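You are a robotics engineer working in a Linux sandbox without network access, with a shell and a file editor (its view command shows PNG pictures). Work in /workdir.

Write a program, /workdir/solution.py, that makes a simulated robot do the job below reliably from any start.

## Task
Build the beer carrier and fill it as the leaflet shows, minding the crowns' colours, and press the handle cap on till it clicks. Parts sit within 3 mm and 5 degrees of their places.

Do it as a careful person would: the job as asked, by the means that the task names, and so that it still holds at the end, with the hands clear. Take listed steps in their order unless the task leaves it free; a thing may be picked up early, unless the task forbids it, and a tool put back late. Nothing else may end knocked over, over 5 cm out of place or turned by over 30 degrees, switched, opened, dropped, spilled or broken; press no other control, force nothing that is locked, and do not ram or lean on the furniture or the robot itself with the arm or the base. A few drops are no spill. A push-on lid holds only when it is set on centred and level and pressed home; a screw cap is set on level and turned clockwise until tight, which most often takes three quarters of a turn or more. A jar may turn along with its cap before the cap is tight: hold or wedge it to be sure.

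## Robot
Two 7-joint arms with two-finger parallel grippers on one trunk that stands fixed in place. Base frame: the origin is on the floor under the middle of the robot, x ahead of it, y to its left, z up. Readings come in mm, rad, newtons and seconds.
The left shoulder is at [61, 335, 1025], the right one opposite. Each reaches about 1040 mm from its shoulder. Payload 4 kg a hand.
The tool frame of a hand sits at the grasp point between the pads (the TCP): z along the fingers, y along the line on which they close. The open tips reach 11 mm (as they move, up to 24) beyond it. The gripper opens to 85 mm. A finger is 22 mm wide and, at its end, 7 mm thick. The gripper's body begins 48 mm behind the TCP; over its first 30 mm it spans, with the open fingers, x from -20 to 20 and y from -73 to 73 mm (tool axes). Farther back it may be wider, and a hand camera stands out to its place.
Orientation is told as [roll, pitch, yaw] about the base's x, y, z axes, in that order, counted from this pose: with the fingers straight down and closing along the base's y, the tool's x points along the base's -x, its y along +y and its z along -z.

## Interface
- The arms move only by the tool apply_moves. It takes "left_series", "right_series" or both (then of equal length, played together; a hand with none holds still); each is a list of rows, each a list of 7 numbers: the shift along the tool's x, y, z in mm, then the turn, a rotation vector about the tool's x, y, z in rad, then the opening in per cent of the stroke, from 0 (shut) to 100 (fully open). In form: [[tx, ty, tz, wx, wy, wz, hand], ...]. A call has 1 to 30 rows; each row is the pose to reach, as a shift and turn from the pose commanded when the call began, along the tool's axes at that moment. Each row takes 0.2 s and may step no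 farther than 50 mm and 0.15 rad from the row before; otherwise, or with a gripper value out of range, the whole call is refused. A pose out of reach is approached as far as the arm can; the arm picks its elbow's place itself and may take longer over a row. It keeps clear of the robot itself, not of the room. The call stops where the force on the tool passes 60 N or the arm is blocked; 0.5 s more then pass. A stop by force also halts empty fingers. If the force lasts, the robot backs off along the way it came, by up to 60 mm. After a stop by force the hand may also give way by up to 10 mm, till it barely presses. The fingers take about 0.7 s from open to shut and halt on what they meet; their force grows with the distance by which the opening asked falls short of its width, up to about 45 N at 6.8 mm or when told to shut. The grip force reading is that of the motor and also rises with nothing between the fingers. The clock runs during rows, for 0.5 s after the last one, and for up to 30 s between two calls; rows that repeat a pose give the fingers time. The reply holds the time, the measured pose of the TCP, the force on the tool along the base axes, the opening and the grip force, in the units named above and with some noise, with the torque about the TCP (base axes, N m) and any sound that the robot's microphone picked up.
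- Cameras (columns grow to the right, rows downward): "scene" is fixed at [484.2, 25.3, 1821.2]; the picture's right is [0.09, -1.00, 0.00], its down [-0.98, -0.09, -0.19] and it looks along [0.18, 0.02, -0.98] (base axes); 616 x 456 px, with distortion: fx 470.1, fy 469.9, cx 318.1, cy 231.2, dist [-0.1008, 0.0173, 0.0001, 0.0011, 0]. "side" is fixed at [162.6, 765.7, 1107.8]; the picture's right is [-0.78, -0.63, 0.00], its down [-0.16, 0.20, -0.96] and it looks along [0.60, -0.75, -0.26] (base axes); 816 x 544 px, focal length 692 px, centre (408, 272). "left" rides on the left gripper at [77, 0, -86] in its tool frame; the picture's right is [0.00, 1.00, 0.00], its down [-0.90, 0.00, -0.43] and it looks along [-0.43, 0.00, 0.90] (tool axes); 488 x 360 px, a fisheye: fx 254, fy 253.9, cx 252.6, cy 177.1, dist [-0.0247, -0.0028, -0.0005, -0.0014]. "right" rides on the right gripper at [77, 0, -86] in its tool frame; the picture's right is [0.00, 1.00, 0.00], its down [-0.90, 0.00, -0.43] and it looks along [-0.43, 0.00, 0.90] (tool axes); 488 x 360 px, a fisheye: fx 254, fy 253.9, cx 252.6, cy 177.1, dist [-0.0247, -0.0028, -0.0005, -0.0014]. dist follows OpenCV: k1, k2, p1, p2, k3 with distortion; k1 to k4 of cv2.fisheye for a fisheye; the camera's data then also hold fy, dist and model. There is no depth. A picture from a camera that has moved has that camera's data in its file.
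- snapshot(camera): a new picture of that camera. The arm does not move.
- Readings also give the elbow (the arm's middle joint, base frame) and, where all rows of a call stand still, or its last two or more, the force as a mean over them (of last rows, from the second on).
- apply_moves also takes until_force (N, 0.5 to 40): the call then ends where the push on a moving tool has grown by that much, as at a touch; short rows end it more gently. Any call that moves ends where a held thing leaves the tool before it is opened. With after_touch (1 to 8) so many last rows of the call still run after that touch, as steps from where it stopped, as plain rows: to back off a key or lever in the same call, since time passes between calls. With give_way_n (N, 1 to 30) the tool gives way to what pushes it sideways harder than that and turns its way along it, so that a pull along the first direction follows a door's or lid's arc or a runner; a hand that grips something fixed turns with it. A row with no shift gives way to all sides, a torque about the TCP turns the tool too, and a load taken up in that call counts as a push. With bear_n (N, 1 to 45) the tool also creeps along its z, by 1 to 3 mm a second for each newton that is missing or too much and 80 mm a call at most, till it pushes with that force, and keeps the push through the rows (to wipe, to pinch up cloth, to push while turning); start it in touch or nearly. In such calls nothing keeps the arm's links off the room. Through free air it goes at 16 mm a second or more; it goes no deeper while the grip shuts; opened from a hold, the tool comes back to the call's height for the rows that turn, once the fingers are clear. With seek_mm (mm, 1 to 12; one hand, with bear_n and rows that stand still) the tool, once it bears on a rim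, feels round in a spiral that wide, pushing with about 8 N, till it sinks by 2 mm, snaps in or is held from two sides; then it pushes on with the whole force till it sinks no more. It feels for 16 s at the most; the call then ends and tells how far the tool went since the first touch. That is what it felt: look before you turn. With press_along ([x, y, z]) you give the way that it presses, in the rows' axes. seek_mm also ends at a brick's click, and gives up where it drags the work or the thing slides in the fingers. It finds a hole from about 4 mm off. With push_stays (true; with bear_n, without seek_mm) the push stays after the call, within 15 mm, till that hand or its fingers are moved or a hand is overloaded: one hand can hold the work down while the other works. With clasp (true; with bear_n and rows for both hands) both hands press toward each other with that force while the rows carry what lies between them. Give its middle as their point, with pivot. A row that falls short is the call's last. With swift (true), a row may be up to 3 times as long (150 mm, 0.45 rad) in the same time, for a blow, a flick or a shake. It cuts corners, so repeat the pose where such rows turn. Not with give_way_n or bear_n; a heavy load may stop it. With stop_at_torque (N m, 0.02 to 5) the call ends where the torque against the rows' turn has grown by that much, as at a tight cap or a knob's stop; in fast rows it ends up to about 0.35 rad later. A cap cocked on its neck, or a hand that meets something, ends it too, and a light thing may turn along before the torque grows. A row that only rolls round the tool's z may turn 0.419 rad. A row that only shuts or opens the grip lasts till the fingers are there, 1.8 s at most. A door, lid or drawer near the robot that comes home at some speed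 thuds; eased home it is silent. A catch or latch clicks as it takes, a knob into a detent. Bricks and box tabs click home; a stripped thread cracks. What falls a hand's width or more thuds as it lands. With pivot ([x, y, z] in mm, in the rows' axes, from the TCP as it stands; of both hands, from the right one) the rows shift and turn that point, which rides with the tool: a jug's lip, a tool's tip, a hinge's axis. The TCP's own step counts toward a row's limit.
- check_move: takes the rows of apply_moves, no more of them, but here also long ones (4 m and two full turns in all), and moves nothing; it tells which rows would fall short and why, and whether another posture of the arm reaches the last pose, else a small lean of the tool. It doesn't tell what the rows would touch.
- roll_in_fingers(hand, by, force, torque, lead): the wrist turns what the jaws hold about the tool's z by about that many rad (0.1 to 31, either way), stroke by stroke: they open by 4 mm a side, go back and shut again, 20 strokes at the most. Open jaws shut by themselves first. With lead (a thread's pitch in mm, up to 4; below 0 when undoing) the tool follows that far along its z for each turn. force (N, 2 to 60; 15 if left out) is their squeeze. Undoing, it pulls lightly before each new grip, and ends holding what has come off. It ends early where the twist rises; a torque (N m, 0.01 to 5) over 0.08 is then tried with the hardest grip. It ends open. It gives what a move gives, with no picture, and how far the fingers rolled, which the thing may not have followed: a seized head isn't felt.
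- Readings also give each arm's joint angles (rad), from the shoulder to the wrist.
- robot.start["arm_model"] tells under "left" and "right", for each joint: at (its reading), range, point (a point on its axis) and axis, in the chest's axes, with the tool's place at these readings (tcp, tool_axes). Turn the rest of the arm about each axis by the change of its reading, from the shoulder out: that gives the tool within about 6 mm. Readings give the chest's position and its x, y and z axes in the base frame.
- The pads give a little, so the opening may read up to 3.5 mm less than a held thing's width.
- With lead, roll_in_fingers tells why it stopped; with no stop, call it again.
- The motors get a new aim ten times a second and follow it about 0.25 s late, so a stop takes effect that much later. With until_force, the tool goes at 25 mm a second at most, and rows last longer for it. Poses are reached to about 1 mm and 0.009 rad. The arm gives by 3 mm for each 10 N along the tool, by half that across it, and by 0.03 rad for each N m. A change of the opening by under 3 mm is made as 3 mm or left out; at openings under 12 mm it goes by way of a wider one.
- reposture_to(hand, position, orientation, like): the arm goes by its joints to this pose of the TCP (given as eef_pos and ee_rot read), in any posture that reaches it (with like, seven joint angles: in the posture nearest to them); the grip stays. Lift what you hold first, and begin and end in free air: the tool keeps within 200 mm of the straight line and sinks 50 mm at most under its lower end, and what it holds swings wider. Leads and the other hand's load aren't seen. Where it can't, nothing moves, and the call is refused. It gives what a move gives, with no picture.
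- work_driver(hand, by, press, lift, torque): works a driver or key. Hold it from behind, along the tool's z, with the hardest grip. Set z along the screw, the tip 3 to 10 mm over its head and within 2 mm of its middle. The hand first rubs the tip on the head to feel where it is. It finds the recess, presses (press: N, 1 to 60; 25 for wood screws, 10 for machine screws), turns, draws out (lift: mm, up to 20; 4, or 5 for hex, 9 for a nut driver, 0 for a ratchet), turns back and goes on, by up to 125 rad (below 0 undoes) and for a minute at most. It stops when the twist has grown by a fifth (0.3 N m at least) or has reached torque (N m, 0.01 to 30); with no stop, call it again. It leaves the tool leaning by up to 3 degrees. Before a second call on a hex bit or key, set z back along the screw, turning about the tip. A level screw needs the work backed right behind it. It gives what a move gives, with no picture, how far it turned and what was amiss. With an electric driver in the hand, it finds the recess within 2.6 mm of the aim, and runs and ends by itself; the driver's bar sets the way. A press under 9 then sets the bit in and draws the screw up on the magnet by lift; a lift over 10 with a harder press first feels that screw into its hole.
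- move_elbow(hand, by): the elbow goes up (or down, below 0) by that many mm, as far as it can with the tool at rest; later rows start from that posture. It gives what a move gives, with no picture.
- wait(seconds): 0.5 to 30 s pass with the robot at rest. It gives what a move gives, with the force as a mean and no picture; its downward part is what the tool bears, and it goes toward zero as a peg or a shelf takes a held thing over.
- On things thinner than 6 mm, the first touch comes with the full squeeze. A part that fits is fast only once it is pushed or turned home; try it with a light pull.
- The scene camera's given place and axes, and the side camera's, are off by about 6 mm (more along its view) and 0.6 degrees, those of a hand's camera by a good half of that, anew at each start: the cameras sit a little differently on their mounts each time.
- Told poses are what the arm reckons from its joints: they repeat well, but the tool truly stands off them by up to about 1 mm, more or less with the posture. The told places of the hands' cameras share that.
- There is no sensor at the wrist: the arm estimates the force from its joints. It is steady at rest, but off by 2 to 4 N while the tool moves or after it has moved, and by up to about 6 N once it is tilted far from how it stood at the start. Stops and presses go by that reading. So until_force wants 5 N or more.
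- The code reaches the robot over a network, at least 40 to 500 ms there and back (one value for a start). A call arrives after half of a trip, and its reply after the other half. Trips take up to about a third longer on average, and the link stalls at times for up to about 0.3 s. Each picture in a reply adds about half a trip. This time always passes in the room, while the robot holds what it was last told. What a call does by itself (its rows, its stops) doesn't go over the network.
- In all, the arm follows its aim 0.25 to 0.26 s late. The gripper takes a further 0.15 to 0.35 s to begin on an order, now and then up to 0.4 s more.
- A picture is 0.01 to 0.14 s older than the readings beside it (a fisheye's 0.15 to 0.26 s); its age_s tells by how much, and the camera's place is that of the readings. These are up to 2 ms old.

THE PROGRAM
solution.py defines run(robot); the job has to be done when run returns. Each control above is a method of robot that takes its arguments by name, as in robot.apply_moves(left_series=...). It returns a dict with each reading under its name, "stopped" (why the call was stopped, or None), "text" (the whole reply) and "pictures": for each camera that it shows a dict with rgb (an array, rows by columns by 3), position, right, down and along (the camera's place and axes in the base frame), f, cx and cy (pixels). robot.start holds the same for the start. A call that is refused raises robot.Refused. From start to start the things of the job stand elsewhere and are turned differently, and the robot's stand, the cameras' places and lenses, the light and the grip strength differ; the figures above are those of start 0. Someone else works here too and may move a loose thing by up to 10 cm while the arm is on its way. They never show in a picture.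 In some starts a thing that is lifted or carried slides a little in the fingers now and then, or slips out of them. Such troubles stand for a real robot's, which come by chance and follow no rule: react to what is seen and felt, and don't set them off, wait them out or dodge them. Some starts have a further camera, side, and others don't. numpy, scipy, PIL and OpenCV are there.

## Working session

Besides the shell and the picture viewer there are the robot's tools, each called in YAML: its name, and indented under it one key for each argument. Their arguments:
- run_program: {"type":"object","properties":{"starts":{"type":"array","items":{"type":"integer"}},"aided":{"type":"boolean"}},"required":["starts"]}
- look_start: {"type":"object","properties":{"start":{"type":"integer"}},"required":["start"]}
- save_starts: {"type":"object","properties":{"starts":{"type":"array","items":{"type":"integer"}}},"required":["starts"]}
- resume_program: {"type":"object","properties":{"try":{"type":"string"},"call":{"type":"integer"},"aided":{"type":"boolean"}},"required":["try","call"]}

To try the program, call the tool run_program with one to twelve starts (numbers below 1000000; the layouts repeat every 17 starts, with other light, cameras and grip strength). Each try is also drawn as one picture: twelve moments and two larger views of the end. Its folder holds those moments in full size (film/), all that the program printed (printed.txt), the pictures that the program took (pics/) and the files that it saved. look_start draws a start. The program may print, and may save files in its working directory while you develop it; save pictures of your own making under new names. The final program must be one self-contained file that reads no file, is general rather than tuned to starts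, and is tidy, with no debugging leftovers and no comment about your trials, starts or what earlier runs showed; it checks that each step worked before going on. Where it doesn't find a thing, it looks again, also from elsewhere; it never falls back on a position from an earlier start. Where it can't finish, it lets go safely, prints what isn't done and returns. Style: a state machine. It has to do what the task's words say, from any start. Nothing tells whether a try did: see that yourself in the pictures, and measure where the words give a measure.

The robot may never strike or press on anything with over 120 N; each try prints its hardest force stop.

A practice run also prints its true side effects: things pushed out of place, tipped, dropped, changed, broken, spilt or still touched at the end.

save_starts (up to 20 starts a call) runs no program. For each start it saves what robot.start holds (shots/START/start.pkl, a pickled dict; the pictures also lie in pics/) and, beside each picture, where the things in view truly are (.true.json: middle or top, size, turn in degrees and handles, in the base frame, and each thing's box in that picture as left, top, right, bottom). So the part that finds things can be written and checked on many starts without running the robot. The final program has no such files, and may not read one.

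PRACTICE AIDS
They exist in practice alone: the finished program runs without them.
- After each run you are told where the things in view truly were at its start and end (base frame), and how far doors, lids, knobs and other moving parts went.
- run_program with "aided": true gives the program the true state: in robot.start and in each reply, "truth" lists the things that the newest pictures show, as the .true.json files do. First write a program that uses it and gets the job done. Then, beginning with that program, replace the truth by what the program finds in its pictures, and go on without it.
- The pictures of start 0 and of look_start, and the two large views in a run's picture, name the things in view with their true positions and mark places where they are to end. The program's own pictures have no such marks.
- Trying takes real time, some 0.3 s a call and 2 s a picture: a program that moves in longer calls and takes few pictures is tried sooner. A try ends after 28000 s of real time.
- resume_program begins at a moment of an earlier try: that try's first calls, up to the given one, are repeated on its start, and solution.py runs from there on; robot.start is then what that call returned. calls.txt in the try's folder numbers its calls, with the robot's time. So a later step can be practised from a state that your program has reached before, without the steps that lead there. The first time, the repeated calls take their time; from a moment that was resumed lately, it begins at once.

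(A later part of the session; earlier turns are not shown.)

```bash
cd /workdir && ls -la . dev && cat dev/lib.py dev/p0_head.py dev/p1_geometry.py
```

```text
.:
total 36
drwxr-xr-x  8 agent agent 4096 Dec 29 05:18 .
drwxr-xr-x 22 root  root  4096 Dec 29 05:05 ..
drwxr-xr-x  4 agent agent 4096 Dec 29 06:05 dev
drwxr-xr-x  2 agent agent 4096 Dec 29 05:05 pics
drwxr-xr-x  6 agent agent 4096 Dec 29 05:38 runs
drwxr-xr-x 19 agent agent 4096 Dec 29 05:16 shots
-rw-r--r--  1 agent agent  101 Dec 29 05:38 solution.py
drwxr-xr-x  3 agent agent 4096 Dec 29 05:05 start0
drwxr-xr-x  2 agent agent 4096 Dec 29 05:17 v

dev:
total 1228
drwxr-xr-x 4 agent agent    4096 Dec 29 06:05 .
drwxr-xr-x 8 agent agent    4096 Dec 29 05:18 ..
drwxr-xr-x 2 agent agent    4096 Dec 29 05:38 __pycache__
-rw-r--r-- 1 agent agent    2482 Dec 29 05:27 ex.py
-rw-r--r-- 1 agent agent    5161 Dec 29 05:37 ex2.py
-rw-r--r-- 1 agent agent    1567 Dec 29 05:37 fake.py
-rw-r--r-- 1 agent agent    2069 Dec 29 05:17 geo.py
-rw-r--r-- 1 agent agent    1990 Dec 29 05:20 kin.py
-rw-r--r-- 1 agent agent    2921 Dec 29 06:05 lib.py
-rw-r--r-- 1 agent agent     614 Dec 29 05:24 lm.py
-rw-r--r-- 1 agent agent 1071856 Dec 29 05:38 log.pkl
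-rw-r--r-- 1 agent agent     696 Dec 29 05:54 m1.py
-rw-r--r-- 1 agent agent     602 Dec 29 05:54 m2.py
-rw-r--r-- 1 agent agent    1788 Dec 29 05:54 m3.py
-rw-r--r-- 1 agent agent     550 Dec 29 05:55 m4.py
-rw-r--r-- 1 agent agent     664 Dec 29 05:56 m5.py
-rw-r--r-- 1 agent agent    2796 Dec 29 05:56 m6.py
-rw-r--r-- 1 agent agent     952 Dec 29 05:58 m7.py
-rw-r--r-- 1 agent agent    2094 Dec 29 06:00 m8.py
-rw-r--r-- 1 agent agent     620 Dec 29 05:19 mont.py
-rw-r--r-- 1 agent agent     457 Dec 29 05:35 mounts0.pkl
-rw-r--r-- 1 agent agent     457 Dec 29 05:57 mounts5.pkl
drwxr-xr-x 2 agent agent    4096 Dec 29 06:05 old
-rw-r--r-- 1 agent agent     902 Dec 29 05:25 ortho.py
-rw-r--r-- 1 agent agent     300 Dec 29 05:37 p0_head.py
-rw-r--r-- 1 agent agent    5330 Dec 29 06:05 p1_geometry.py
-rw-r--r-- 1 agent agent   10564 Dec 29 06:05 p2_solids.py
-rw-r--r-- 1 agent agent    5975 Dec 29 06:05 p3_models.py
-rw-r--r-- 1 agent agent   11974 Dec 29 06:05 p4_fitting.py
-rw-r--r-- 1 agent agent   18143 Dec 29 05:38 p5_arms.py
-rw-r--r-- 1 agent agent    2233 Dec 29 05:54 pfit.py
-rw-r--r-- 1 agent agent     709 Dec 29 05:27 t1.py
-rw-r--r-- 1 agent agent     379 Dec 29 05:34 t2.py
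-rw-r--r-- 1 agent agent     947 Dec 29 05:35 t3.py
-rw-r--r-- 1 agent agent    2305 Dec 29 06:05 t4.py
import glob,os
_d=os.path.dirname(os.path.abspath(__file__))
for _f in sorted(glob.glob(_d+'/p[0-9]_*.py')):
    exec(compile(open(_f).read(),_f,'exec'))
import pickle,json
np.set_printoptions(precision=2,suppress=True,linewidth=170)
def toolpose(st,n): return pose(st[n+'_eef_pos'],Rotation.from_euler('xyz',st[n+'_ee_rot']).as_matrix()@TOOL_AT_REST)
def logview(d,mounts=None):
    v=View(d['cam'],d,None if mounts is None else mounts.get(d['cam']))
    v.hands=[Thing(n,gripper_solid(round(d['state'][n+'_finger_gap']),2.5),toolpose(d['state'],n)) for n in('left','right')]
    return v
def pngview(path,mounts=None):
    d=json.load(open(path[:-4]+'.json')); d['rgb']=cv2.imread(path)[...,::-1].copy()
    n=path[:-4].split('_')[-1]; v=View(n,d,None if mounts is None else mounts.get(n))
    if n in('left','right'):
        M=pose([77,0,-86],Rotation.from_matrix(np.array([[0,1,0],[-.9023,0,-.431],[-.431,0,.9023]]).T).as_matrix())
        v.hands=[Thing(n,gripper_solid(85,2.5),v.told@inverse(M))]
    return v
def draw(view,things,scenery,scale=2,width=.9,label=''):
    im=cv2.resize(np.clip(view.image,0,255).astype(np.uint8)[...,::-1],None,fx=scale,fy=scale,interpolation=cv2.INTER_CUBIC)
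    for m in matches_of([view],things,scenery):
        m.read_profiles(4)
        miss,w=m.nearest(np.zeros(m.count),width)
        for p,ww,o in zip(m.pixels,w,m.outline):
            c=tuple(int(round(x*8)) for x in (p+.5)*scale-.5)
            cv2.circle(im,c,8,((255,0,0) if o else (255,255,0)) if ww>.25 else ((0,0,255) if o else (255,0,255)),-1,cv2.LINE_AA,3)
    cv2.putText(im,label,(5,18),0,.6,(0,255,255),2)
    return im
def sheet(ims,out,cols):
    h=max(i.shape[0] for i in ims);w=max(i.shape[1] for i in ims)
    ims=[np.pad(i,((0,h-i.shape[0]),(0,w-i.shape[1]),(0,0))) for i in ims]
    while len(ims)%cols: ims.append(np.zeros_like(ims[0]))
    cv2.imwrite(out,np.vstack([np.hstack(ims[i:i+cols]) for i in range(0,len(ims),cols)]))
def show(t): 
    return f"{t[:3,3]} rpy {Rotation.from_matrix(t[:3,:3]).as_euler('xyz',degrees=True)}"
def ortho(view,T,xr,yr,ppm=5,grid=10,plane='xz',at=0):
    xs=np.arange(xr[0],xr[1],1/ppm); ys=np.arange(yr[1],yr[0],-1/ppm)
    X,Y=np.meshgrid(xs,ys); Z=X*0+at
    P=np.stack({'xz':[X,Z,Y],'xy':[X,Y,Z],'yz':[Z,X,Y]}[plane],-1)
    im=np.ascontiguousarray(np.clip(view.colours(view.project(apply(T,P))),0,255).astype(np.uint8)[...,::-1])
    if grid:
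        for x in np.arange(np.ceil(xr[0]/grid)*grid,xr[1],grid):
            for y in np.arange(np.ceil(yr[0]/grid)*grid,yr[1],grid):
                c=(int(round((x-xr[0])*ppm)),int(round((yr[1]-y)*ppm)))
                cv2.circle(im,c,1,(255,255,0) if x*y else (0,0,255),-1)
            cv2.putText(im,str(int(x)),(int((x-xr[0])*ppm)-10,12),0,.35,(0,255,255),1)
        for y in np.arange(np.ceil(yr[0]/grid)*grid,yr[1],grid): cv2.putText(im,str(int(y)),(0,int((yr[1]-y)*ppm)+4),0,.35,(0,255,255),1)
    return im
"""Builds the beer carrier, fills it as the leaflet shows and presses the handle's cap on."""

import functools
import itertools
import math

import cv2
import numpy as np
from scipy.sparse.csgraph import dijkstra
from scipy.spatial.distance import cdist
from scipy.spatial.transform import Rotation
# ----------------------------------------------------------------------------
# Poses (4 x 4 matrices, mm) and cameras
# ----------------------------------------------------------------------------

TOOL_AT_REST = np.diag([-1.0, 1.0, -1.0])
GAMMA = 2.2
UP = np.array([0.0, 0.0, 1.0])


def pose(position=(0, 0, 0), rotation=None):
    t = np.eye(4)
    t[:3, 3] = position
    if rotation is not None:
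        t[:3, :3] = rotation
    return t


def shift(x=0.0, y=0.0, z=0.0):
    return pose((x, y, z))


def turn(axis, degrees):
    return pose(rotation=Rotation.from_euler(axis, degrees, degrees=True).as_matrix())


def inverse(t):
    return pose(-t[:3, :3].T @ t[:3, 3], t[:3, :3].T)


def apply(t, points):
    return np.asarray(points, float) @ t[:3, :3].T + t[:3, 3]


def nudge(six):
    """The pose for a shift and a rotation vector."""
    return pose(six[:3], Rotation.from_rotvec(six[3:]).as_matrix())


def offset(a, b):
    """Shift and rotation vector that lead from pose a to pose b, in a's axes."""
    t = inverse(a) @ b
    return np.r_[t[:3, 3], Rotation.from_matrix(t[:3, :3]).as_rotvec()]


def carried_over(t):
    """The matrix that turns a small nudge of a pose into that of the pose followed by t."""
    back = t[:3, :3].T
    return np.block([[back, back @ np.cross(np.eye(3), t[:3, 3]).T], [np.zeros((3, 3)), back]])


def heading(t):
    """Direction of the pose's x axis seen from above, in degrees."""
    return math.degrees(math.atan2(t[1, 0], t[0, 0]))


def upright(position, degrees):
    return shift(*position) @ turn("z", degrees)


def wrap(degrees, period=360.0):
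    return (degrees + period / 2) % period - period / 2


def unit(v):
    return v / np.maximum(np.linalg.norm(v, axis=-1, keepdims=True), 1e-9)


def hand_pose(position, azimuth, tilt):
    """Fingers down, then tilted towards the azimuth; the camera rides on the upper side."""
    return upright(position, azimuth) @ turn("y", -tilt) @ turn("x", 180)


class View:
    """A picture and the camera that took it."""

    def __init__(self, name, picture, mount=None):
        axes = np.array([picture["right"], picture["down"], picture["along"]], float).T
        self.name = name
        self.told = pose(picture["position"], Rotation.from_matrix(axes).as_matrix())
        self.pose = self.told if mount is None else self.told @ mount
        self.focal = np.array([picture["f"], picture.get("fy", picture["f"])], float)
        self.centre = np.array([picture["cx"], picture["cy"]], float)
        self.fisheye = picture.get("model") == "fisheye"
        self.dist = np.r_[np.asarray(picture.get("dist", []), float), np.zeros(5)][:5]
        self.image = np.asarray(picture["rgb"], np.float32)
        self.linear = (self.image / 255) ** GAMMA
        self.hands = []

    def pixels(self, local):
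        """Pixels of points given in the camera's own axes."""
        k = self.dist
        if self.fisheye:
            r = np.hypot(local[..., 0], local[..., 1]) + 1e-9
            a = np.minimum(np.arctan2(r, local[..., 2]), 1.45)
            a2 = a * a
            bent = a * (1 + a2 * (k[0] + a2 * (k[1] + a2 * (k[2] + a2 * k[3]))))
            flat = local[..., :2] * (bent / r)[..., None]
        else:
            depth = np.maximum(local[..., 2], 1.0)
            x, y = np.clip(local[..., 0] / depth, -1.5, 1.5), np.clip(local[..., 1] / depth, -1.5, 1.5)
            r2 = x * x + y * y
            gain = 1 + r2 * (k[0] + r2 * (k[1] + r2 * k[4]))
            flat = np.stack([x * gain + 2 * k[2] * x * y + k[3] * (r2 + 2 * x * x),
                             y * gain + 2 * k[3] * x * y + k[2] * (r2 + 2 * y * y)], -1)
        return flat * self.focal + self.centre

    def project(self, points):
        return self.pixels(apply(inverse(self.pose), points))

    def ridges(self):
        """For each of eight directions, how much each pixel looks like lying near an edge that runs so."""
        soft = cv2.GaussianBlur(self.image, (0, 0), 1.0)
        gain = np.sqrt(130 / (soft.mean(-1) + 30)) / 8
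        across, down = cv2.Sobel(soft, cv2.CV_32F, 1, 0), cv2.Sobel(soft, cv2.CV_32F, 0, 1)
        sizes = [gain * np.linalg.norm(down * math.cos(a) - across * math.sin(a), axis=-1)
                 for a in np.arange(8) * math.pi / 8]
        maps = []
        for i, size in enumerate(sizes):
            clean = np.maximum(size - sizes[i - 4], 0)
            near = cv2.GaussianBlur(cv2.dilate(clean ** 2 / (clean ** 2 + 7.0 ** 2), np.ones((3, 3))), (0, 0), 1.5)
            maps.append(near - 0.6 * cv2.GaussianBlur(near, (0, 0), 10))
        return np.array(maps)

    def shows(self, pixels, margin=3.0):
        height, width = self.image.shape[:2]
        inside = ((pixels >= margin) & (pixels <= np.array([width, height]) - 1 - margin)).all(-1)
        if self.fisheye:
            inside &= np.linalg.norm((pixels - self.centre) / self.focal, axis=-1) < 1.02
        return inside

    def light(self, pixels):
        """The picture in linear light, sampled at a two-dimensional array of pixels."""
        grid = pixels.astype(np.float32)
        return cv2.remap(self.linear, grid[..., 0], grid[..., 1], cv2.INTER_CUBIC, borderMode=cv2.BORDER_REPLICATE)

    def colours(self, pixels):
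        return 255 * np.maximum(self.light(pixels), 0) ** (1 / GAMMA)
```

```bash
cd /workdir && cat dev/p2_solids.py dev/p3_models.py
```

```text
# ----------------------------------------------------------------------------
# Solids: every thing is a union of extruded or turned outlines
# ----------------------------------------------------------------------------

ALONG_Z = np.eye(3)
ALONG_Y = np.array([[1.0, 0, 0], [0, 0, -1], [0, 1, 0]])
ALONG_X = np.array([[0.0, 0, 1], [1, 0, 0], [0, 1, 0]])


class Outline:
    """A flat shape with holes."""

    def __init__(self, border, holes=()):
        self.rings = [self.wound(border, 1)] + [self.wound(hole, -1) for hole in holes]
        self.starts = np.vstack(self.rings)
        self.sides = np.vstack([np.roll(ring, -1, 0) - ring for ring in self.rings])

    @staticmethod
    def wound(ring, sense):
        ring = np.array(ring, float)
        following = np.roll(ring, -1, 0)
        area = np.sum(ring[:, 0] * following[:, 1] - ring[:, 1] * following[:, 0])
        return ring if area * sense > 0 else ring[::-1]

    def encloses(self, flat):
        rel = flat[:, None] - self.starts
        spans = (rel[..., 1] < 0) != (rel[..., 1] < self.sides[:, 1])
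        left = (self.sides[:, 0] * rel[..., 1] - self.sides[:, 1] * rel[..., 0]) * self.sides[:, 1] > 0
        return (spans & left).sum(1) % 2 == 1

    def distance(self, flat):
        """Signed distance of points, below zero inside."""
        rel = flat[:, None] - self.starts
        along = np.clip((rel * self.sides).sum(-1) / (self.sides ** 2).sum(-1), 0, 1)
        gap = np.linalg.norm(rel - along[..., None] * self.sides, axis=-1).min(1)
        return np.where(self.encloses(flat), -gap, gap)

    def meets(self, first, way):
        """Which of the segments touch the shape."""
        rel = self.starts - first[:, None]
        det = way[:, None, 0] * self.sides[:, 1] - way[:, None, 1] * self.sides[:, 0]
        det[np.abs(det) < 1e-9] = 1e-9
        on_way = (rel[..., 0] * self.sides[:, 1] - rel[..., 1] * self.sides[:, 0]) / det
        on_side = (rel[..., 0] * way[:, None, 1] - rel[..., 1] * way[:, None, 0]) / det
        crosses = ((on_way > 0) & (on_way < 1) & (on_side >= 0) & (on_side <= 1)).any(1)
        return crosses | self.encloses(first + way / 2)


def edge_samples(a, b, first, second, sharp, spacing):
    """Rows of point, direction, both faces' normals and whether the edge is sharp."""
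    length = np.linalg.norm(b - a)
    trim = 1.0 if length > 6 else 0.0
    count = int(max(1, round((length - 2 * trim) / (spacing if length > 25 else spacing / 2))))
    steps = trim + (np.arange(count) + 0.5) * (length - 2 * trim) / count
    return np.c_[a + np.outer(steps, (b - a) / length), np.tile(np.r_[(b - a) / length, first, second, sharp], (count, 1))]


class Shape:
    """Part of a solid; its axes map its own (u, v, depth) to the solid's."""

    def blocks(self, points, eye):
        """Which sight lines from the points to the eye pass through the shape."""
        local = points @ self.axes
        ray = eye @ self.axes - local
        ray[np.abs(ray) < 1e-6] = 1e-6
        limits = (self.box[:, None] - local) / ray
        enter = np.maximum(limits.min(0).max(1), 0)
        leave = np.minimum(limits.max(0).min(1), 1)
        hit = leave > enter
        if hit.any():
            hit[hit] = self.meets(local[hit] + ray[hit] * enter[hit, None], ray[hit] * (leave - enter)[hit, None])
        return hit

    def edges(self, spacing):
        rows = np.vstack([edge_samples(*edge, spacing) for edge in self.lines()])
        rows[:, :12] = (rows[:, :12].reshape(-1, 3) @ self.axes.T).reshape(-1, 12)
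        return rows


class Prism(Shape):
    """An outline extruded from low to high."""

    def __init__(self, border, low, high, axes=ALONG_Z, holes=()):
        self.outline, self.low, self.high, self.axes = Outline(border, holes), low, high, axes
        self.box = np.array([np.r_[self.outline.starts.min(0), low], np.r_[self.outline.starts.max(0), high]])

    def distance(self, points):
        local = points @ self.axes
        across = self.outline.distance(local[:, :2])
        deep = np.maximum(self.low - local[:, 2], local[:, 2] - self.high)
        return np.hypot(np.maximum(across, 0), np.maximum(deep, 0)) + np.minimum(np.maximum(across, deep), 0)

    def meets(self, first, way):
        return self.outline.meets(first[:, :2], way[:, :2])

    def lines(self):
        for ring in self.outline.rings:
            sides = unit(np.roll(ring, -1, 0) - ring)
            normals = np.c_[sides[:, 1], -sides[:, 0], np.zeros(len(ring))]
            for i, corner in enumerate(ring):
                following = ring[(i + 1) % len(ring)]
                yield np.r_[corner, self.low], np.r_[following, self.low], normals[i], -UP, 1
                yield np.r_[corner, self.high], np.r_[following, self.high], normals[i], UP, 1
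                yield (np.r_[corner, self.low], np.r_[corner, self.high], normals[i - 1], normals[i],
                       normals[i - 1] @ normals[i] < 0.5)


class Turned(Shape):
    """A profile of (radius, depth) from the axis round to the axis, turned about it."""

    FACETS = 32

    def __init__(self, profile, axes=ALONG_Z):
        self.profile, self.outline, self.axes = np.array(profile, float), Outline(mirrored(profile)), axes
        (_, low), (radius, high) = self.profile.min(0), self.profile.max(0)
        self.box = np.array([[-radius, -radius, low], [radius, radius, high]])

    @staticmethod
    def flat(local):
        return np.c_[np.hypot(local[:, 0], local[:, 1]), local[:, 2]]

    def distance(self, points):
        return self.outline.distance(self.flat(points @ self.axes))

    def meets(self, first, way):
        along = first[:, None] + np.linspace(0.03, 0.97, 12)[:, None] * way[:, None]
        return self.outline.encloses(self.flat(along.reshape(-1, 3))).reshape(len(first), -1).any(1)

    def lines(self):
        sides = unit(np.diff(self.profile, axis=0))
        normals = np.c_[sides[:, 1], -sides[:, 0]]

        def spun(flat, facet):
            angle = facet * 2 * math.pi / self.FACETS
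            return np.array([flat[0] * math.cos(angle), flat[0] * math.sin(angle), flat[1]])

        for facet in range(self.FACETS):
            for i, (corner, following) in enumerate(zip(self.profile, self.profile[1:])):
                if i > 0:
                    yield (spun(corner, facet), spun(corner, facet + 1), spun(normals[i - 1], facet + 0.5),
                           spun(normals[i], facet + 0.5), normals[i - 1] @ normals[i] < 0.5)
                if abs(corner[1] - following[1]) > 2.5 and min(corner[0], following[0]) > 0:
                    yield (spun(corner, facet), spun(following, facet), spun(normals[i], facet - 0.5),
                           spun(normals[i], facet + 0.5), 0)


class Solid:
    """A union of shapes; crisp tells from their points which edges show well in pictures."""

    def __init__(self, shapes, spacing=4.0, crisp=None):
        self.shapes, self.spacing, self.crisp = shapes, spacing, crisp
        corners = np.vstack([shape.box @ shape.axes.T for shape in shapes])
        self.box = np.array([corners.min(0), corners.max(0)])

    def edges(self):
        """Edge samples, without the seams where two shapes join."""
        kept = []
        for shape in self.shapes:
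            rows = shape.edges(self.spacing)
            for other in self.shapes:
                for sense in (1, -1) if other is not shape else ():
                    rows = rows[other.distance(rows[:, :3] + 0.2 * sense * (rows[:, 6:9] - rows[:, 9:12])) > -0.1]
            kept.append(rows)
        rows = np.vstack(kept)
        return rows if self.crisp is None else rows[self.crisp(*rows[:, :3].T)]

    def skin(self):
        """A few points that stand for the solid where it is carried."""
        points = np.vstack([shape.edges(10.0)[:, :3] for shape in self.shapes])
        return points[np.unique(np.floor(points / 9), axis=0, return_index=True)[1]]

    def distance(self, points):
        return np.min([shape.distance(points) for shape in self.shapes], 0)

    def blocks(self, points, eye):
        return np.any([shape.blocks(points, eye) for shape in self.shapes], 0)


class Thing:
    """A solid at a pose, and where it is expected: within its play of a seat on its anchor."""

    def __init__(self, name, solid, place=None):
        self.name, self.solid, self.pose = name, solid, np.eye(4) if place is None else place
        self.anchor, self.riders = None, []
        self.seat, self.play, self.pivot = self.pose, np.zeros(6), np.eye(4)

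    def rest_on(self, anchor, seat, play, pivot=np.eye(4)):
        """Without an anchor the seat is in the base frame; the play holds along and about the pivot's axes."""
        if self.anchor is not None:
            self.anchor.riders.remove(self)
        self.anchor, self.seat, self.play, self.pivot = anchor, seat, np.array(play, float), pivot
        if anchor is not None:
            anchor.riders.append(self)
        return self

    @property
    def expected(self):
        return self.seat if self.anchor is None else self.anchor.pose @ self.seat

    @property
    def family(self):
        return [self] + [thing for rider in self.riders for thing in rider.family]

    def move_to(self, place):
        change = place @ inverse(self.pose)
        for thing in self.family:
            moved = change @ thing.pose
            thing.pose = pose(moved[:3, 3], Rotation.from_matrix(moved[:3, :3]).as_matrix())

    def blocks(self, points, eye):
        back = inverse(self.pose)
        return self.solid.blocks(apply(back, points), apply(back, eye))

    def clearance(self, balls, within=30.0):
        """The least gap to any of the balls (rows of centre and radius), told up to a limit."""
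        local = apply(inverse(self.pose), balls[:, :3])
        box = self.solid.box
        rough = np.linalg.norm(np.maximum(np.maximum(box[0] - local, local - box[1]), 0), axis=1) - balls[:, 3]
        near = rough < within
        return min(within, (self.solid.distance(local[near]) - balls[near, 3]).min()) if near.any() else within


def rectangle(u0, u1, v0, v1):
    return [(u0, v0), (u1, v0), (u1, v1), (u0, v1)]


def circle(radius, u=0.0, v=0.0, corners=32):
    angles = np.arange(corners) * 2 * np.pi / corners
    return np.c_[u + radius * np.cos(angles), v + radius * np.sin(angles)]


def mirrored(half):
    return list(half) + [(-u, v) for u, v in reversed(half) if u != 0]


def block(x0, x1, y0, y1, z0, z1):
    return Prism(rectangle(x0, x1, y0, y1), z0, z1)
# ----------------------------------------------------------------------------
# The kit's parts and the gripper
# ----------------------------------------------------------------------------

TABLE_Z = 740.0
PANEL_Y, RAIL_X, CROSS_Y, BOARD_Z, HANDLE_Z = 101.2, 67.1, 33.1, 40.0, 222.0
TENON_X, PEG_Y, FLOOR_TOP = 36.0, 112.5, 24.0
TRAY_TOP = 8.7
RACK_ROWS = (119.4, 77.3, 35.3, -3.7, -42.8, -81.8, -120.7)
PEG_ROWS, PEG_COLUMN = (105.3, 53.0, 0.8, -51.5), -68.3


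def floor_solid():
    """The floor in the carrier's frame: x away from the robot, y to its left."""
    quarter = [(63, 96.5), (51, 96.5), (51, 128), (49, 132), (23, 132), (21, 128), (21, 96.5)]
    half = [(x, -y) for x, y in reversed(quarter)] + quarter
    holes = [rectangle(x - 6.6, x + 6.6, y - 6.5, y + 6.5) for x in (TENON_X, -TENON_X) for y in (PEG_Y, -PEG_Y)]
    return Solid([Prism(mirrored(half), 15, FLOOR_TOP, holes=holes), block(-50, 50, -85, 85, 0, 15)],
                 crisp=lambda x, y, z: (np.abs(y) < 128) & (z > 14.5))


def panel_solid():
    crown = [(25 * math.cos(a), HANDLE_Z + 25 * math.sin(a)) for a in np.radians(np.linspace(12.5, 90, 8))[:-1]]
    slot = [(RAIL_X + 3.5, 100), (RAIL_X + 3.5, 70), (RAIL_X - 3.5, 70), (RAIL_X - 3.5, 100)]
    half = [(85, 0), (85, 100)] + slot + [(52, 100)] + crown + [(0, HANDLE_Z + 25)]
    holes = [rectangle(x - 15.5, x + 15.5, 14.5, 24.5) for x in (TENON_X, -TENON_X)]
    return Solid([Prism(mirrored(half), -4.5, 4.5, ALONG_Y, holes + [circle(9.5, 0, HANDLE_Z)])])


def board_solid(length, from_below, from_above, gap_below=7.2):
    border = [(-length / 2, 0)]
    for x in from_below:
        border += [(x - gap_below / 2, 0), (x - gap_below / 2, 30), (x + gap_below / 2, 30), (x + gap_below / 2, 0)]
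    border += [(length / 2, 0), (length / 2, 60)]
    for x in reversed(from_above):
        border += [(x + 3.9, 60), (x + 3.6, 30), (x - 3.6, 30), (x - 3.9, 60)]
    return Solid([Prism(border + [(-length / 2, 60)], -3, 3, ALONG_Y)])


def tray_solid(length, holders):
    """A base with pairs of holder strips, each given by middle, length, half gap and height."""
    strips = [block(x - long / 2, x + long / 2, y + side * gap, y + side * (gap + 5.5), 8, 8 + height)
              for x, y, long, gap, height in holders for side in (1, -1)]
    return Solid([block(-length / 2, length / 2, -135, 135, 0, 8)] + strips, 6.0, crisp=lambda x, y, z: (z > 7) & (z < 9) & (
        np.maximum(np.abs(x) / length * 2, np.abs(y) / 135) > 0.99))


def linkage(gap):
    """How far the fingertips have come forward at an opening, and where the outer knuckle is (y, z)."""
    across = 37 - (85.4 - gap) / 2
    ahead = math.sqrt(57.5 ** 2 - across ** 2) - 44
    swing = math.atan2(44 + ahead, across) - math.atan2(44, 37) - 0.117
    return ahead, np.array([30.6 + 31.7 * math.cos(swing), -83.5 + 31.7 * math.sin(swing)])


@functools.lru_cache(maxsize=None)
def gripper_solid(gap, pad):
    """What the hand hides from a camera, in tool axes, at an opening and grown by pad."""
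    (z, knuckle), y = linkage(gap), gap / 2
    tip = rectangle(y - pad, y + 7.5 + pad, z - 27, z + 11 + pad)
    link = [(y - pad, z - 26 + pad), (y + 14 + pad, z - 23 + pad), (y + 31 + pad, z - 36 + pad),
            (knuckle[0] + 8 + pad, knuckle[1]), (knuckle[0], -92), (4, -92), (6 - pad, -72), (y - pad, z - 37)]
    prisms = [block(-20 - pad, 20 + pad, -38, 38, -100, -63 + pad), block(-60, -30, -25, 25, -128, -78),
              Prism(circle(40, corners=12), -150, -98), Prism(circle(48, corners=12), -350, -150)]
    for side in (1, -1):
        prisms.append(Prism([(side * u, v) for u, v in tip], -11 - pad, 11 + pad, ALONG_X))
        prisms.append(Prism([(side * u, v) for u, v in link], -19.5 - pad, 19.5 + pad, ALONG_X))
    return Solid(prisms)


@functools.lru_cache(maxsize=None)
def gripper_balls(gap):
    """Balls (centre and radius, tool axes) that cover the hand and the wrist at an opening."""
    (z, knuckle), y = linkage(gap), gap / 2
    finger = [(x, y + 3.7, z + 7.3 - 7.5 * i, 3.9) for x in (-7.5, 0, 7.5) for i in range(5)]
    finger += [(x, y + u, z - v, 6) for x in (-8, 0, 8) for u, v in ((7, 31), (16, 35), (25, 40))]
    for share in (0.25, 0.5, 0.75, 1.0):
        u, v = np.array([y + 25, z - 40]) * (1 - share) + knuckle * share
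        finger += [(x, u, v, 7.5) for x in (-12, 0, 12)]
    finger += [(x, y + 7 + (6 - y) * share, z - 33 - (44 + z) * share, 7) for x in (-13, 13) for share in (0.15, 0.4, 0.65)]
    half = finger + [(0, 22, -83, 21), (0, 42, -85, 16), (-46, 11, -92, 16), (-46, 11, -114, 16),
                     (64, 26, -154, 25)]
    middle = [(0, 0, -82, 21), (0, 0, -130, 42), (80, 0, -99, 22), (52, 0, -116, 12), (60, 0, -154, 26)]
    middle += [(0, 0, -165 - 30 * i, 48) for i in range(5)]
    return np.array(half + [(x, -u, v, r) for x, u, v, r in half] + middle, float)


FINGER_HULL = np.array([(0, y, z, 26) for y in (-48, -16, 16, 48) for z in (-50, -25, 0)], float)
FLOOR = floor_solid()
PANEL = panel_solid()
RAIL = board_solid(244, (-PANEL_Y, PANEL_Y), (-CROSS_Y, CROSS_Y), 10.2)
CROSS_DIVIDER = board_solid(164, (-RAIL_X, RAIL_X), (0,))
LONG_DIVIDER = board_solid(191, (-CROSS_Y, CROSS_Y), ())
PEG = Solid([Prism(mirrored([(6, 0), (6, 19), (11, 19), (11, 47)]), -6, 6, ALONG_Y)], crisp=lambda x, y, z: z > 2)
BOTTLE = Solid([Turned([(0, 0), (27.4, 0), (27.4, 104), (20.3, 122), (12.7, 141), (12.7, 162), (14.5, 162),
                        (14.1, 170), (0, 170)])], 8.0)
HANDLE = Solid([Turned([(0, -22), (11, -22), (15, -18), (15, 0), (9, 0), (9, 227.5), (6.5, 231), (0, 231)], ALONG_X)])
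CAP = Solid([Turned([(0, 18), (9.5, 18), (10.2, 0), (15, 0), (15, 18.7), (11.4, 22.3), (0, 22.3)])])
RACK = tray_solid(300, [(0, y, long, gap, 14) for y, long, gap in
                        zip(RACK_ROWS, (126, 126, 135, 135, 115, 100, 100), (4.8, 4.8, 3.3, 3.3, 3.3, 3.3, 3.3))])
MAT = tray_solid(310, [(PEG_COLUMN, y, 26, 6.9, 16) for y in PEG_ROWS] + [(-129, y, 8, 0, 20) for y in ()])
```

```bash
cd /workdir && cat dev/p4_fitting.py
```

```text
# ----------------------------------------------------------------------------
# Fitting solids to the edges in pictures
# ----------------------------------------------------------------------------

PROFILE_STEP = 0.5


def visible_edges(view, thing, scenery):
    """The thing's edge samples that the view shows, and which of them are on its outline."""
    rows, eye = thing.solid.edges, view.pose[:3, 3]
    sight = unit(apply(inverse(thing.pose), eye) - rows[:, :3])
    faces = np.c_[(sight * rows[:, 6:9]).sum(1), (sight * rows[:, 9:12]).sum(1)] > 0
    outline = faces[:, 0] != faces[:, 1]
    seen = outline | (faces[:, 0] & (rows[:, 12] > 0))
    rows, outline, sight = rows[seen], outline[seen], sight[seen]
    seen = view.shows(view.project(apply(thing.pose, rows[:, :3])))
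    lifted = apply(thing.pose, rows[:, :3] + 0.15 * (rows[:, 6:9] + rows[:, 9:12]) + 0.3 * sight)
    for other in [thing] + [t for t in scenery if t is not thing]:
        if seen.any():
            seen[seen] = ~other.blocks(lifted[seen], eye)
    return rows[seen], outline[seen]


class EdgeMatch:
    """The visible edge samples of one thing in one view, with the picture's contrast across them."""

    def __init__(self, view, thing, scenery):
        self.view, self.thing = view, thing
        rows, outline = visible_edges(view, thing, view.hands + scenery)
        pixels = view.project(apply(thing.pose, rows[:, :3]))
        along = view.project(apply(thing.pose, rows[:, :3] + 0.5 * rows[:, 3:6])) - pixels
        keep = np.linalg.norm(along, axis=1) > 0.06
        along = unit(along)
        normal = np.c_[-along[:, 1], along[:, 0]]
        keep &= ~self.crowded(pixels, along, normal, outline)
        self.local, self.pixels, self.along, self.normal = rows[keep, :3], pixels[keep], along[keep], normal[keep]
        self.outline, self.count = outline[keep], int(keep.sum())

    @staticmethod
    def crowded(pixels, along, normal, outline):
        """Samples so close beside a parallel edge that the two blur into one."""
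        across = np.abs(normal @ pixels.T - (normal * pixels).sum(1)[:, None])
        beside = (np.abs(along @ pixels.T - (along * pixels).sum(1)[:, None]) < 4) & (np.abs(along @ along.T) > 0.95)
        differs = outline[None] != outline[:, None]
        return (beside & (across < 2.5) & (across > 0.6) & (differs | (across > 1.2))).any(1)

    def read_profiles(self, reach):
        """Edges are placed in linear light, where blur does not shift them, and rated as they look."""
        self.steps = np.arange(-reach, reach + 0.01, PROFILE_STEP)
        wide = np.arange(-reach - 1, reach + 1.01, PROFILE_STEP)
        line = self.pixels[:, None] + wide[:, None] * self.normal[:, None]
        light = np.maximum(sum(self.view.light(line + s * self.along[:, None]) for s in (-1.2, 0, 1.2)) / 3, 0)
        colour = 255 * light ** (1 / GAMMA)
        size, look = (np.linalg.norm(c[:, 4:] - c[:, :-4] + c[:, 3:-1] - c[:, 1:-3], axis=-1) / 3
                      for c in (light, colour))
        look = look * np.sqrt(130 / (colour[:, 2:-2].mean(-1) + 30))
        nearby = cv2.dilate(look.astype(np.float32), np.ones((1, 11), np.uint8))[:, 1:-1]
        before, here, after, look = size[:, :-2], size[:, 1:-1], size[:, 2:], look[:, 1:-1]
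        peak = (here >= before) & (here > after) & (look > 3.0) & (look > 0.4 * nearby)
        bend = np.minimum(before - 2 * here + after, -1e-9)
        self.places = self.steps[1:-1] + PROFILE_STEP * np.clip((before - after) / (2 * bend), -0.5, 0.5)
        self.strength = peak * look ** 2 / (look ** 2 + 9.0 ** 2)
        return self

    def slopes(self):
        """Normal offsets at the present poses, and their change with the thing's and the camera's pose."""
        to_camera = inverse(self.view.pose) @ self.thing.pose
        local = apply(to_camera, self.local)
        pixels = self.view.pixels(local)
        moved = self.view.pixels(local[:, None] + 0.05 * np.eye(3))
        by_camera = ((moved - pixels[:, None]) * self.normal[:, None]).sum(-1) / 0.05
        by_thing = by_camera @ to_camera[:3, :3]
        return (((pixels - self.pixels) * self.normal).sum(1),
                np.c_[by_thing, np.cross(self.local, by_thing)],
                -np.c_[by_camera, np.cross(local, by_camera)])

    def nearest(self, offsets, width):
        """For each sample the miss to the likeliest edge near the offset, and that edge's weight."""
        miss = self.places - offsets[:, None]
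        weight = self.strength * np.exp(-0.5 * (miss / width) ** 2)
        best = weight.argmax(1)[:, None]
        return np.take_along_axis(miss, best, 1)[:, 0], np.take_along_axis(weight, best, 1)[:, 0]

    def evidence(self, width):
        """How much each place on the profiles looks like an edge, above that profile's average."""
        span = int(3 * width / PROFILE_STEP)
        padded = np.pad(self.strength, ((0, 0), (span + 1, span + 1))).astype(np.float32)
        spread = np.max([math.exp(-0.5 * ((i - span) * PROFILE_STEP / width) ** 2) * padded[:, i:i + len(self.steps)]
                         for i in range(2 * span + 1)], 0)
        return spread - spread.mean(1, keepdims=True)


def matches_of(views, things, scenery):
    found = [EdgeMatch(view, thing, scenery) for view in views for thing in things]
    return [match for match in found if match.count >= 4]


def search(views, thing, scenery, spans, width=1.3):
    """Move the thing with its riders to the best of a grid of poses; spans are half ranges at its pivot."""
    spans, frame = np.asarray(spans, float), thing.pose @ thing.pivot
    matches = matches_of(views, thing.family, scenery)
    if not matches:
        return
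    speeds = [m.slopes()[1] @ carried_over(inverse(frame) @ m.thing.pose) * spans for m in matches]
    sizes = np.abs(np.vstack(speeds))
    reach = float(np.clip(np.ceil(np.percentile(sizes.sum(1), 90)) + 3, 5, 60))
    counts = np.ceil(np.percentile(sizes, 90, axis=0) / (1.2 * width))
    while np.prod(2 * counts + 1) > 12000:
        counts, width = np.ceil(counts * 0.8 - 0.2), width / 0.8
    axes = [np.linspace(-1, 1, 2 * int(n) + 1) if n else np.zeros(1) for n in counts]
    grid = np.stack(np.meshgrid(*axes, indexing="ij"), -1).reshape(-1, 6).astype(np.float32)
    score, stride = np.zeros(len(grid), np.float32), math.ceil(len(sizes) / 900)
    for match, speed in zip(matches, speeds):
        table = np.pad(match.read_profiles(reach).evidence(width)[::stride], ((0, 0), (1, 1)))
        index = grid @ (speed[::stride].T / PROFILE_STEP).astype(np.float32) + (reach / PROFILE_STEP + 1.5)
        score += table[np.arange(len(table)), np.clip(index.astype(np.int32), 0, table.shape[1] - 1)].sum(1)
    score -= 0.03 * score.max() * (grid ** 2).sum(1)
    thing.move_to(frame @ nudge(grid[score.argmax()] * spans) @ inverse(thing.pivot))


def sweep(views, thing, stances, corners, step=6.0, keep=5):
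    """The likeliest poses of a thing and its riders: each stance is tried all over a level rectangle."""
    before, peaks = thing.pose, []
    low, high = np.array(corners, float)
    tiles = np.maximum(np.round((high - low) / 130), 1)
    size = (high - low) / tiles
    shifts = np.stack(np.meshgrid(*[np.arange(-s / 2, s / 2, step) for s in size], [0.0]), -1).reshape(-1, 3)
    for tile in itertools.product(*[range(int(n)) for n in tiles]):
        middle = shift(*(low + (np.array(tile) + 0.5) * size))
        for stance in stances:
            thing.move_to(middle @ stance)
            score = sum(outline_scores(view, thing.family, shifts) for view in views)
            for _ in range(2):
                best = score.argmax()
                peaks.append((score[best], shift(*shifts[best]) @ thing.pose))
                score[np.linalg.norm(shifts - shifts[best], axis=1) < 15] = -np.inf
    thing.move_to(before)
    chosen = []
    for _, place in sorted(peaks, key=lambda peak: -peak[0]):
        gaps = [offset(place, other) for other in chosen]
        if len(chosen) < keep and all(np.linalg.norm(g[:3]) > 12 or np.linalg.norm(g[3:]) > 0.2 for g in gaps):
            chosen.append(place)
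    return chosen


def outline_scores(view, things, shifts):
    """How well the things' outlines lie on edges of the view, for each shift."""
    points, ahead = [np.zeros((0, 3))], [np.zeros((0, 3))]
    for thing in things:
        rows, outline = visible_edges(view, thing, things)
        points.append(apply(thing.pose, rows[outline, :3]))
        ahead.append(apply(thing.pose, rows[outline, :3] + rows[outline, 3:6]))
    points, ahead = np.vstack(points), np.vstack(ahead)
    stride = max(1, math.ceil(len(points) / 130))
    points, ahead = points[::stride], ahead[::stride]
    along = view.project(ahead) - view.project(points)
    bins = np.round(np.arctan2(along[:, 1], along[:, 0]) * 8 / np.pi).astype(int) % 8
    pixels = view.project(points + shifts[:, None])
    inside = view.shows(pixels)
    columns, rows = np.moveaxis(np.round(pixels).astype(int) * inside[..., None], -1, 0)
    return stride * (view.ridges[bins, rows, columns] * inside).sum(1)


def refine(views, things, scenery, mounts=None, widths=(2.0, 1.2, 0.8), view_play=(0.4, 0.0015)):
    """Least-squares fit of the things, each within its play, and of the views to the edges.

    With mounts (by camera name), these are fitted as well."""
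    names = sorted({view.name for view in views}) if mounts is not None else []
    slots = {key: 6 * i + np.arange(6) for i, key in enumerate(list(things) + list(views) + names)}
    slack = {view: np.zeros(6) for view in views}
    base = {view: view.pose for view in views}

    def observe(slopes, miss, weight):
        index = np.concatenate([slots[key] for key in slopes])
        matrix = np.hstack(list(slopes.values()))
        normal[np.ix_(index, index)] += (matrix.T * weight) @ matrix
        right[index] += (matrix.T * weight) @ miss

    for width in widths:
        matches = [match.read_profiles(math.ceil(2 * width + 2)) for match in matches_of(views, things, scenery)]
        for _ in range(3):
            normal, right = np.zeros((6 * len(slots),) * 2), np.zeros(6 * len(slots))
            for thing in things:
                slopes = {thing: carried_over(thing.pivot)}
                if thing.anchor in slots:
                    slopes[thing.anchor] = -carried_over(thing.seat @ thing.pivot)
                observe(slopes, offset(thing.pose @ thing.pivot, thing.expected @ thing.pivot),
                        1 / np.maximum(thing.play, 1e-4) ** 2)
            for view in views:
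                observe({view: np.eye(6)}, -slack[view], 1 / np.repeat(view_play, 3) ** 2)
            for name in names:
                observe({name: np.eye(6)}, offset(mounts[name], np.eye(4)), 1 / np.repeat((3.0, 0.006), 3) ** 2)
            for match in matches:
                offsets, by_thing, by_camera = match.slopes()
                miss, weight = match.nearest(offsets, width)
                slopes = {match.thing: by_thing, match.view: by_camera, **({match.view.name: by_camera} if names else {})}
                observe(slopes, miss, weight / 1.0 ** 2)
            step = np.linalg.solve(normal, right)
            for thing in things:
                thing.pose = thing.pose @ nudge(step[slots[thing]])
            for name in names:
                mounts[name] = mounts[name] @ nudge(step[slots[name]])
            for view in views:
                slack[view] += step[slots[view]]
                view.pose = (view.told @ mounts[view.name] if names else base[view]) @ nudge(slack[view])


def agreement(views, things, scenery):
    """The share of the things' visible outline that lies on edges in the pictures, and its length."""
    weights = [m.read_profiles(4).nearest(np.zeros(m.count), 0.9)[1][m.outline] for m in matches_of(views, things, scenery)]
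    weights = np.concatenate(weights + [np.zeros(0)])
    return (float(np.mean(weights > 0.25)) if len(weights) else 0.0), len(weights)
```

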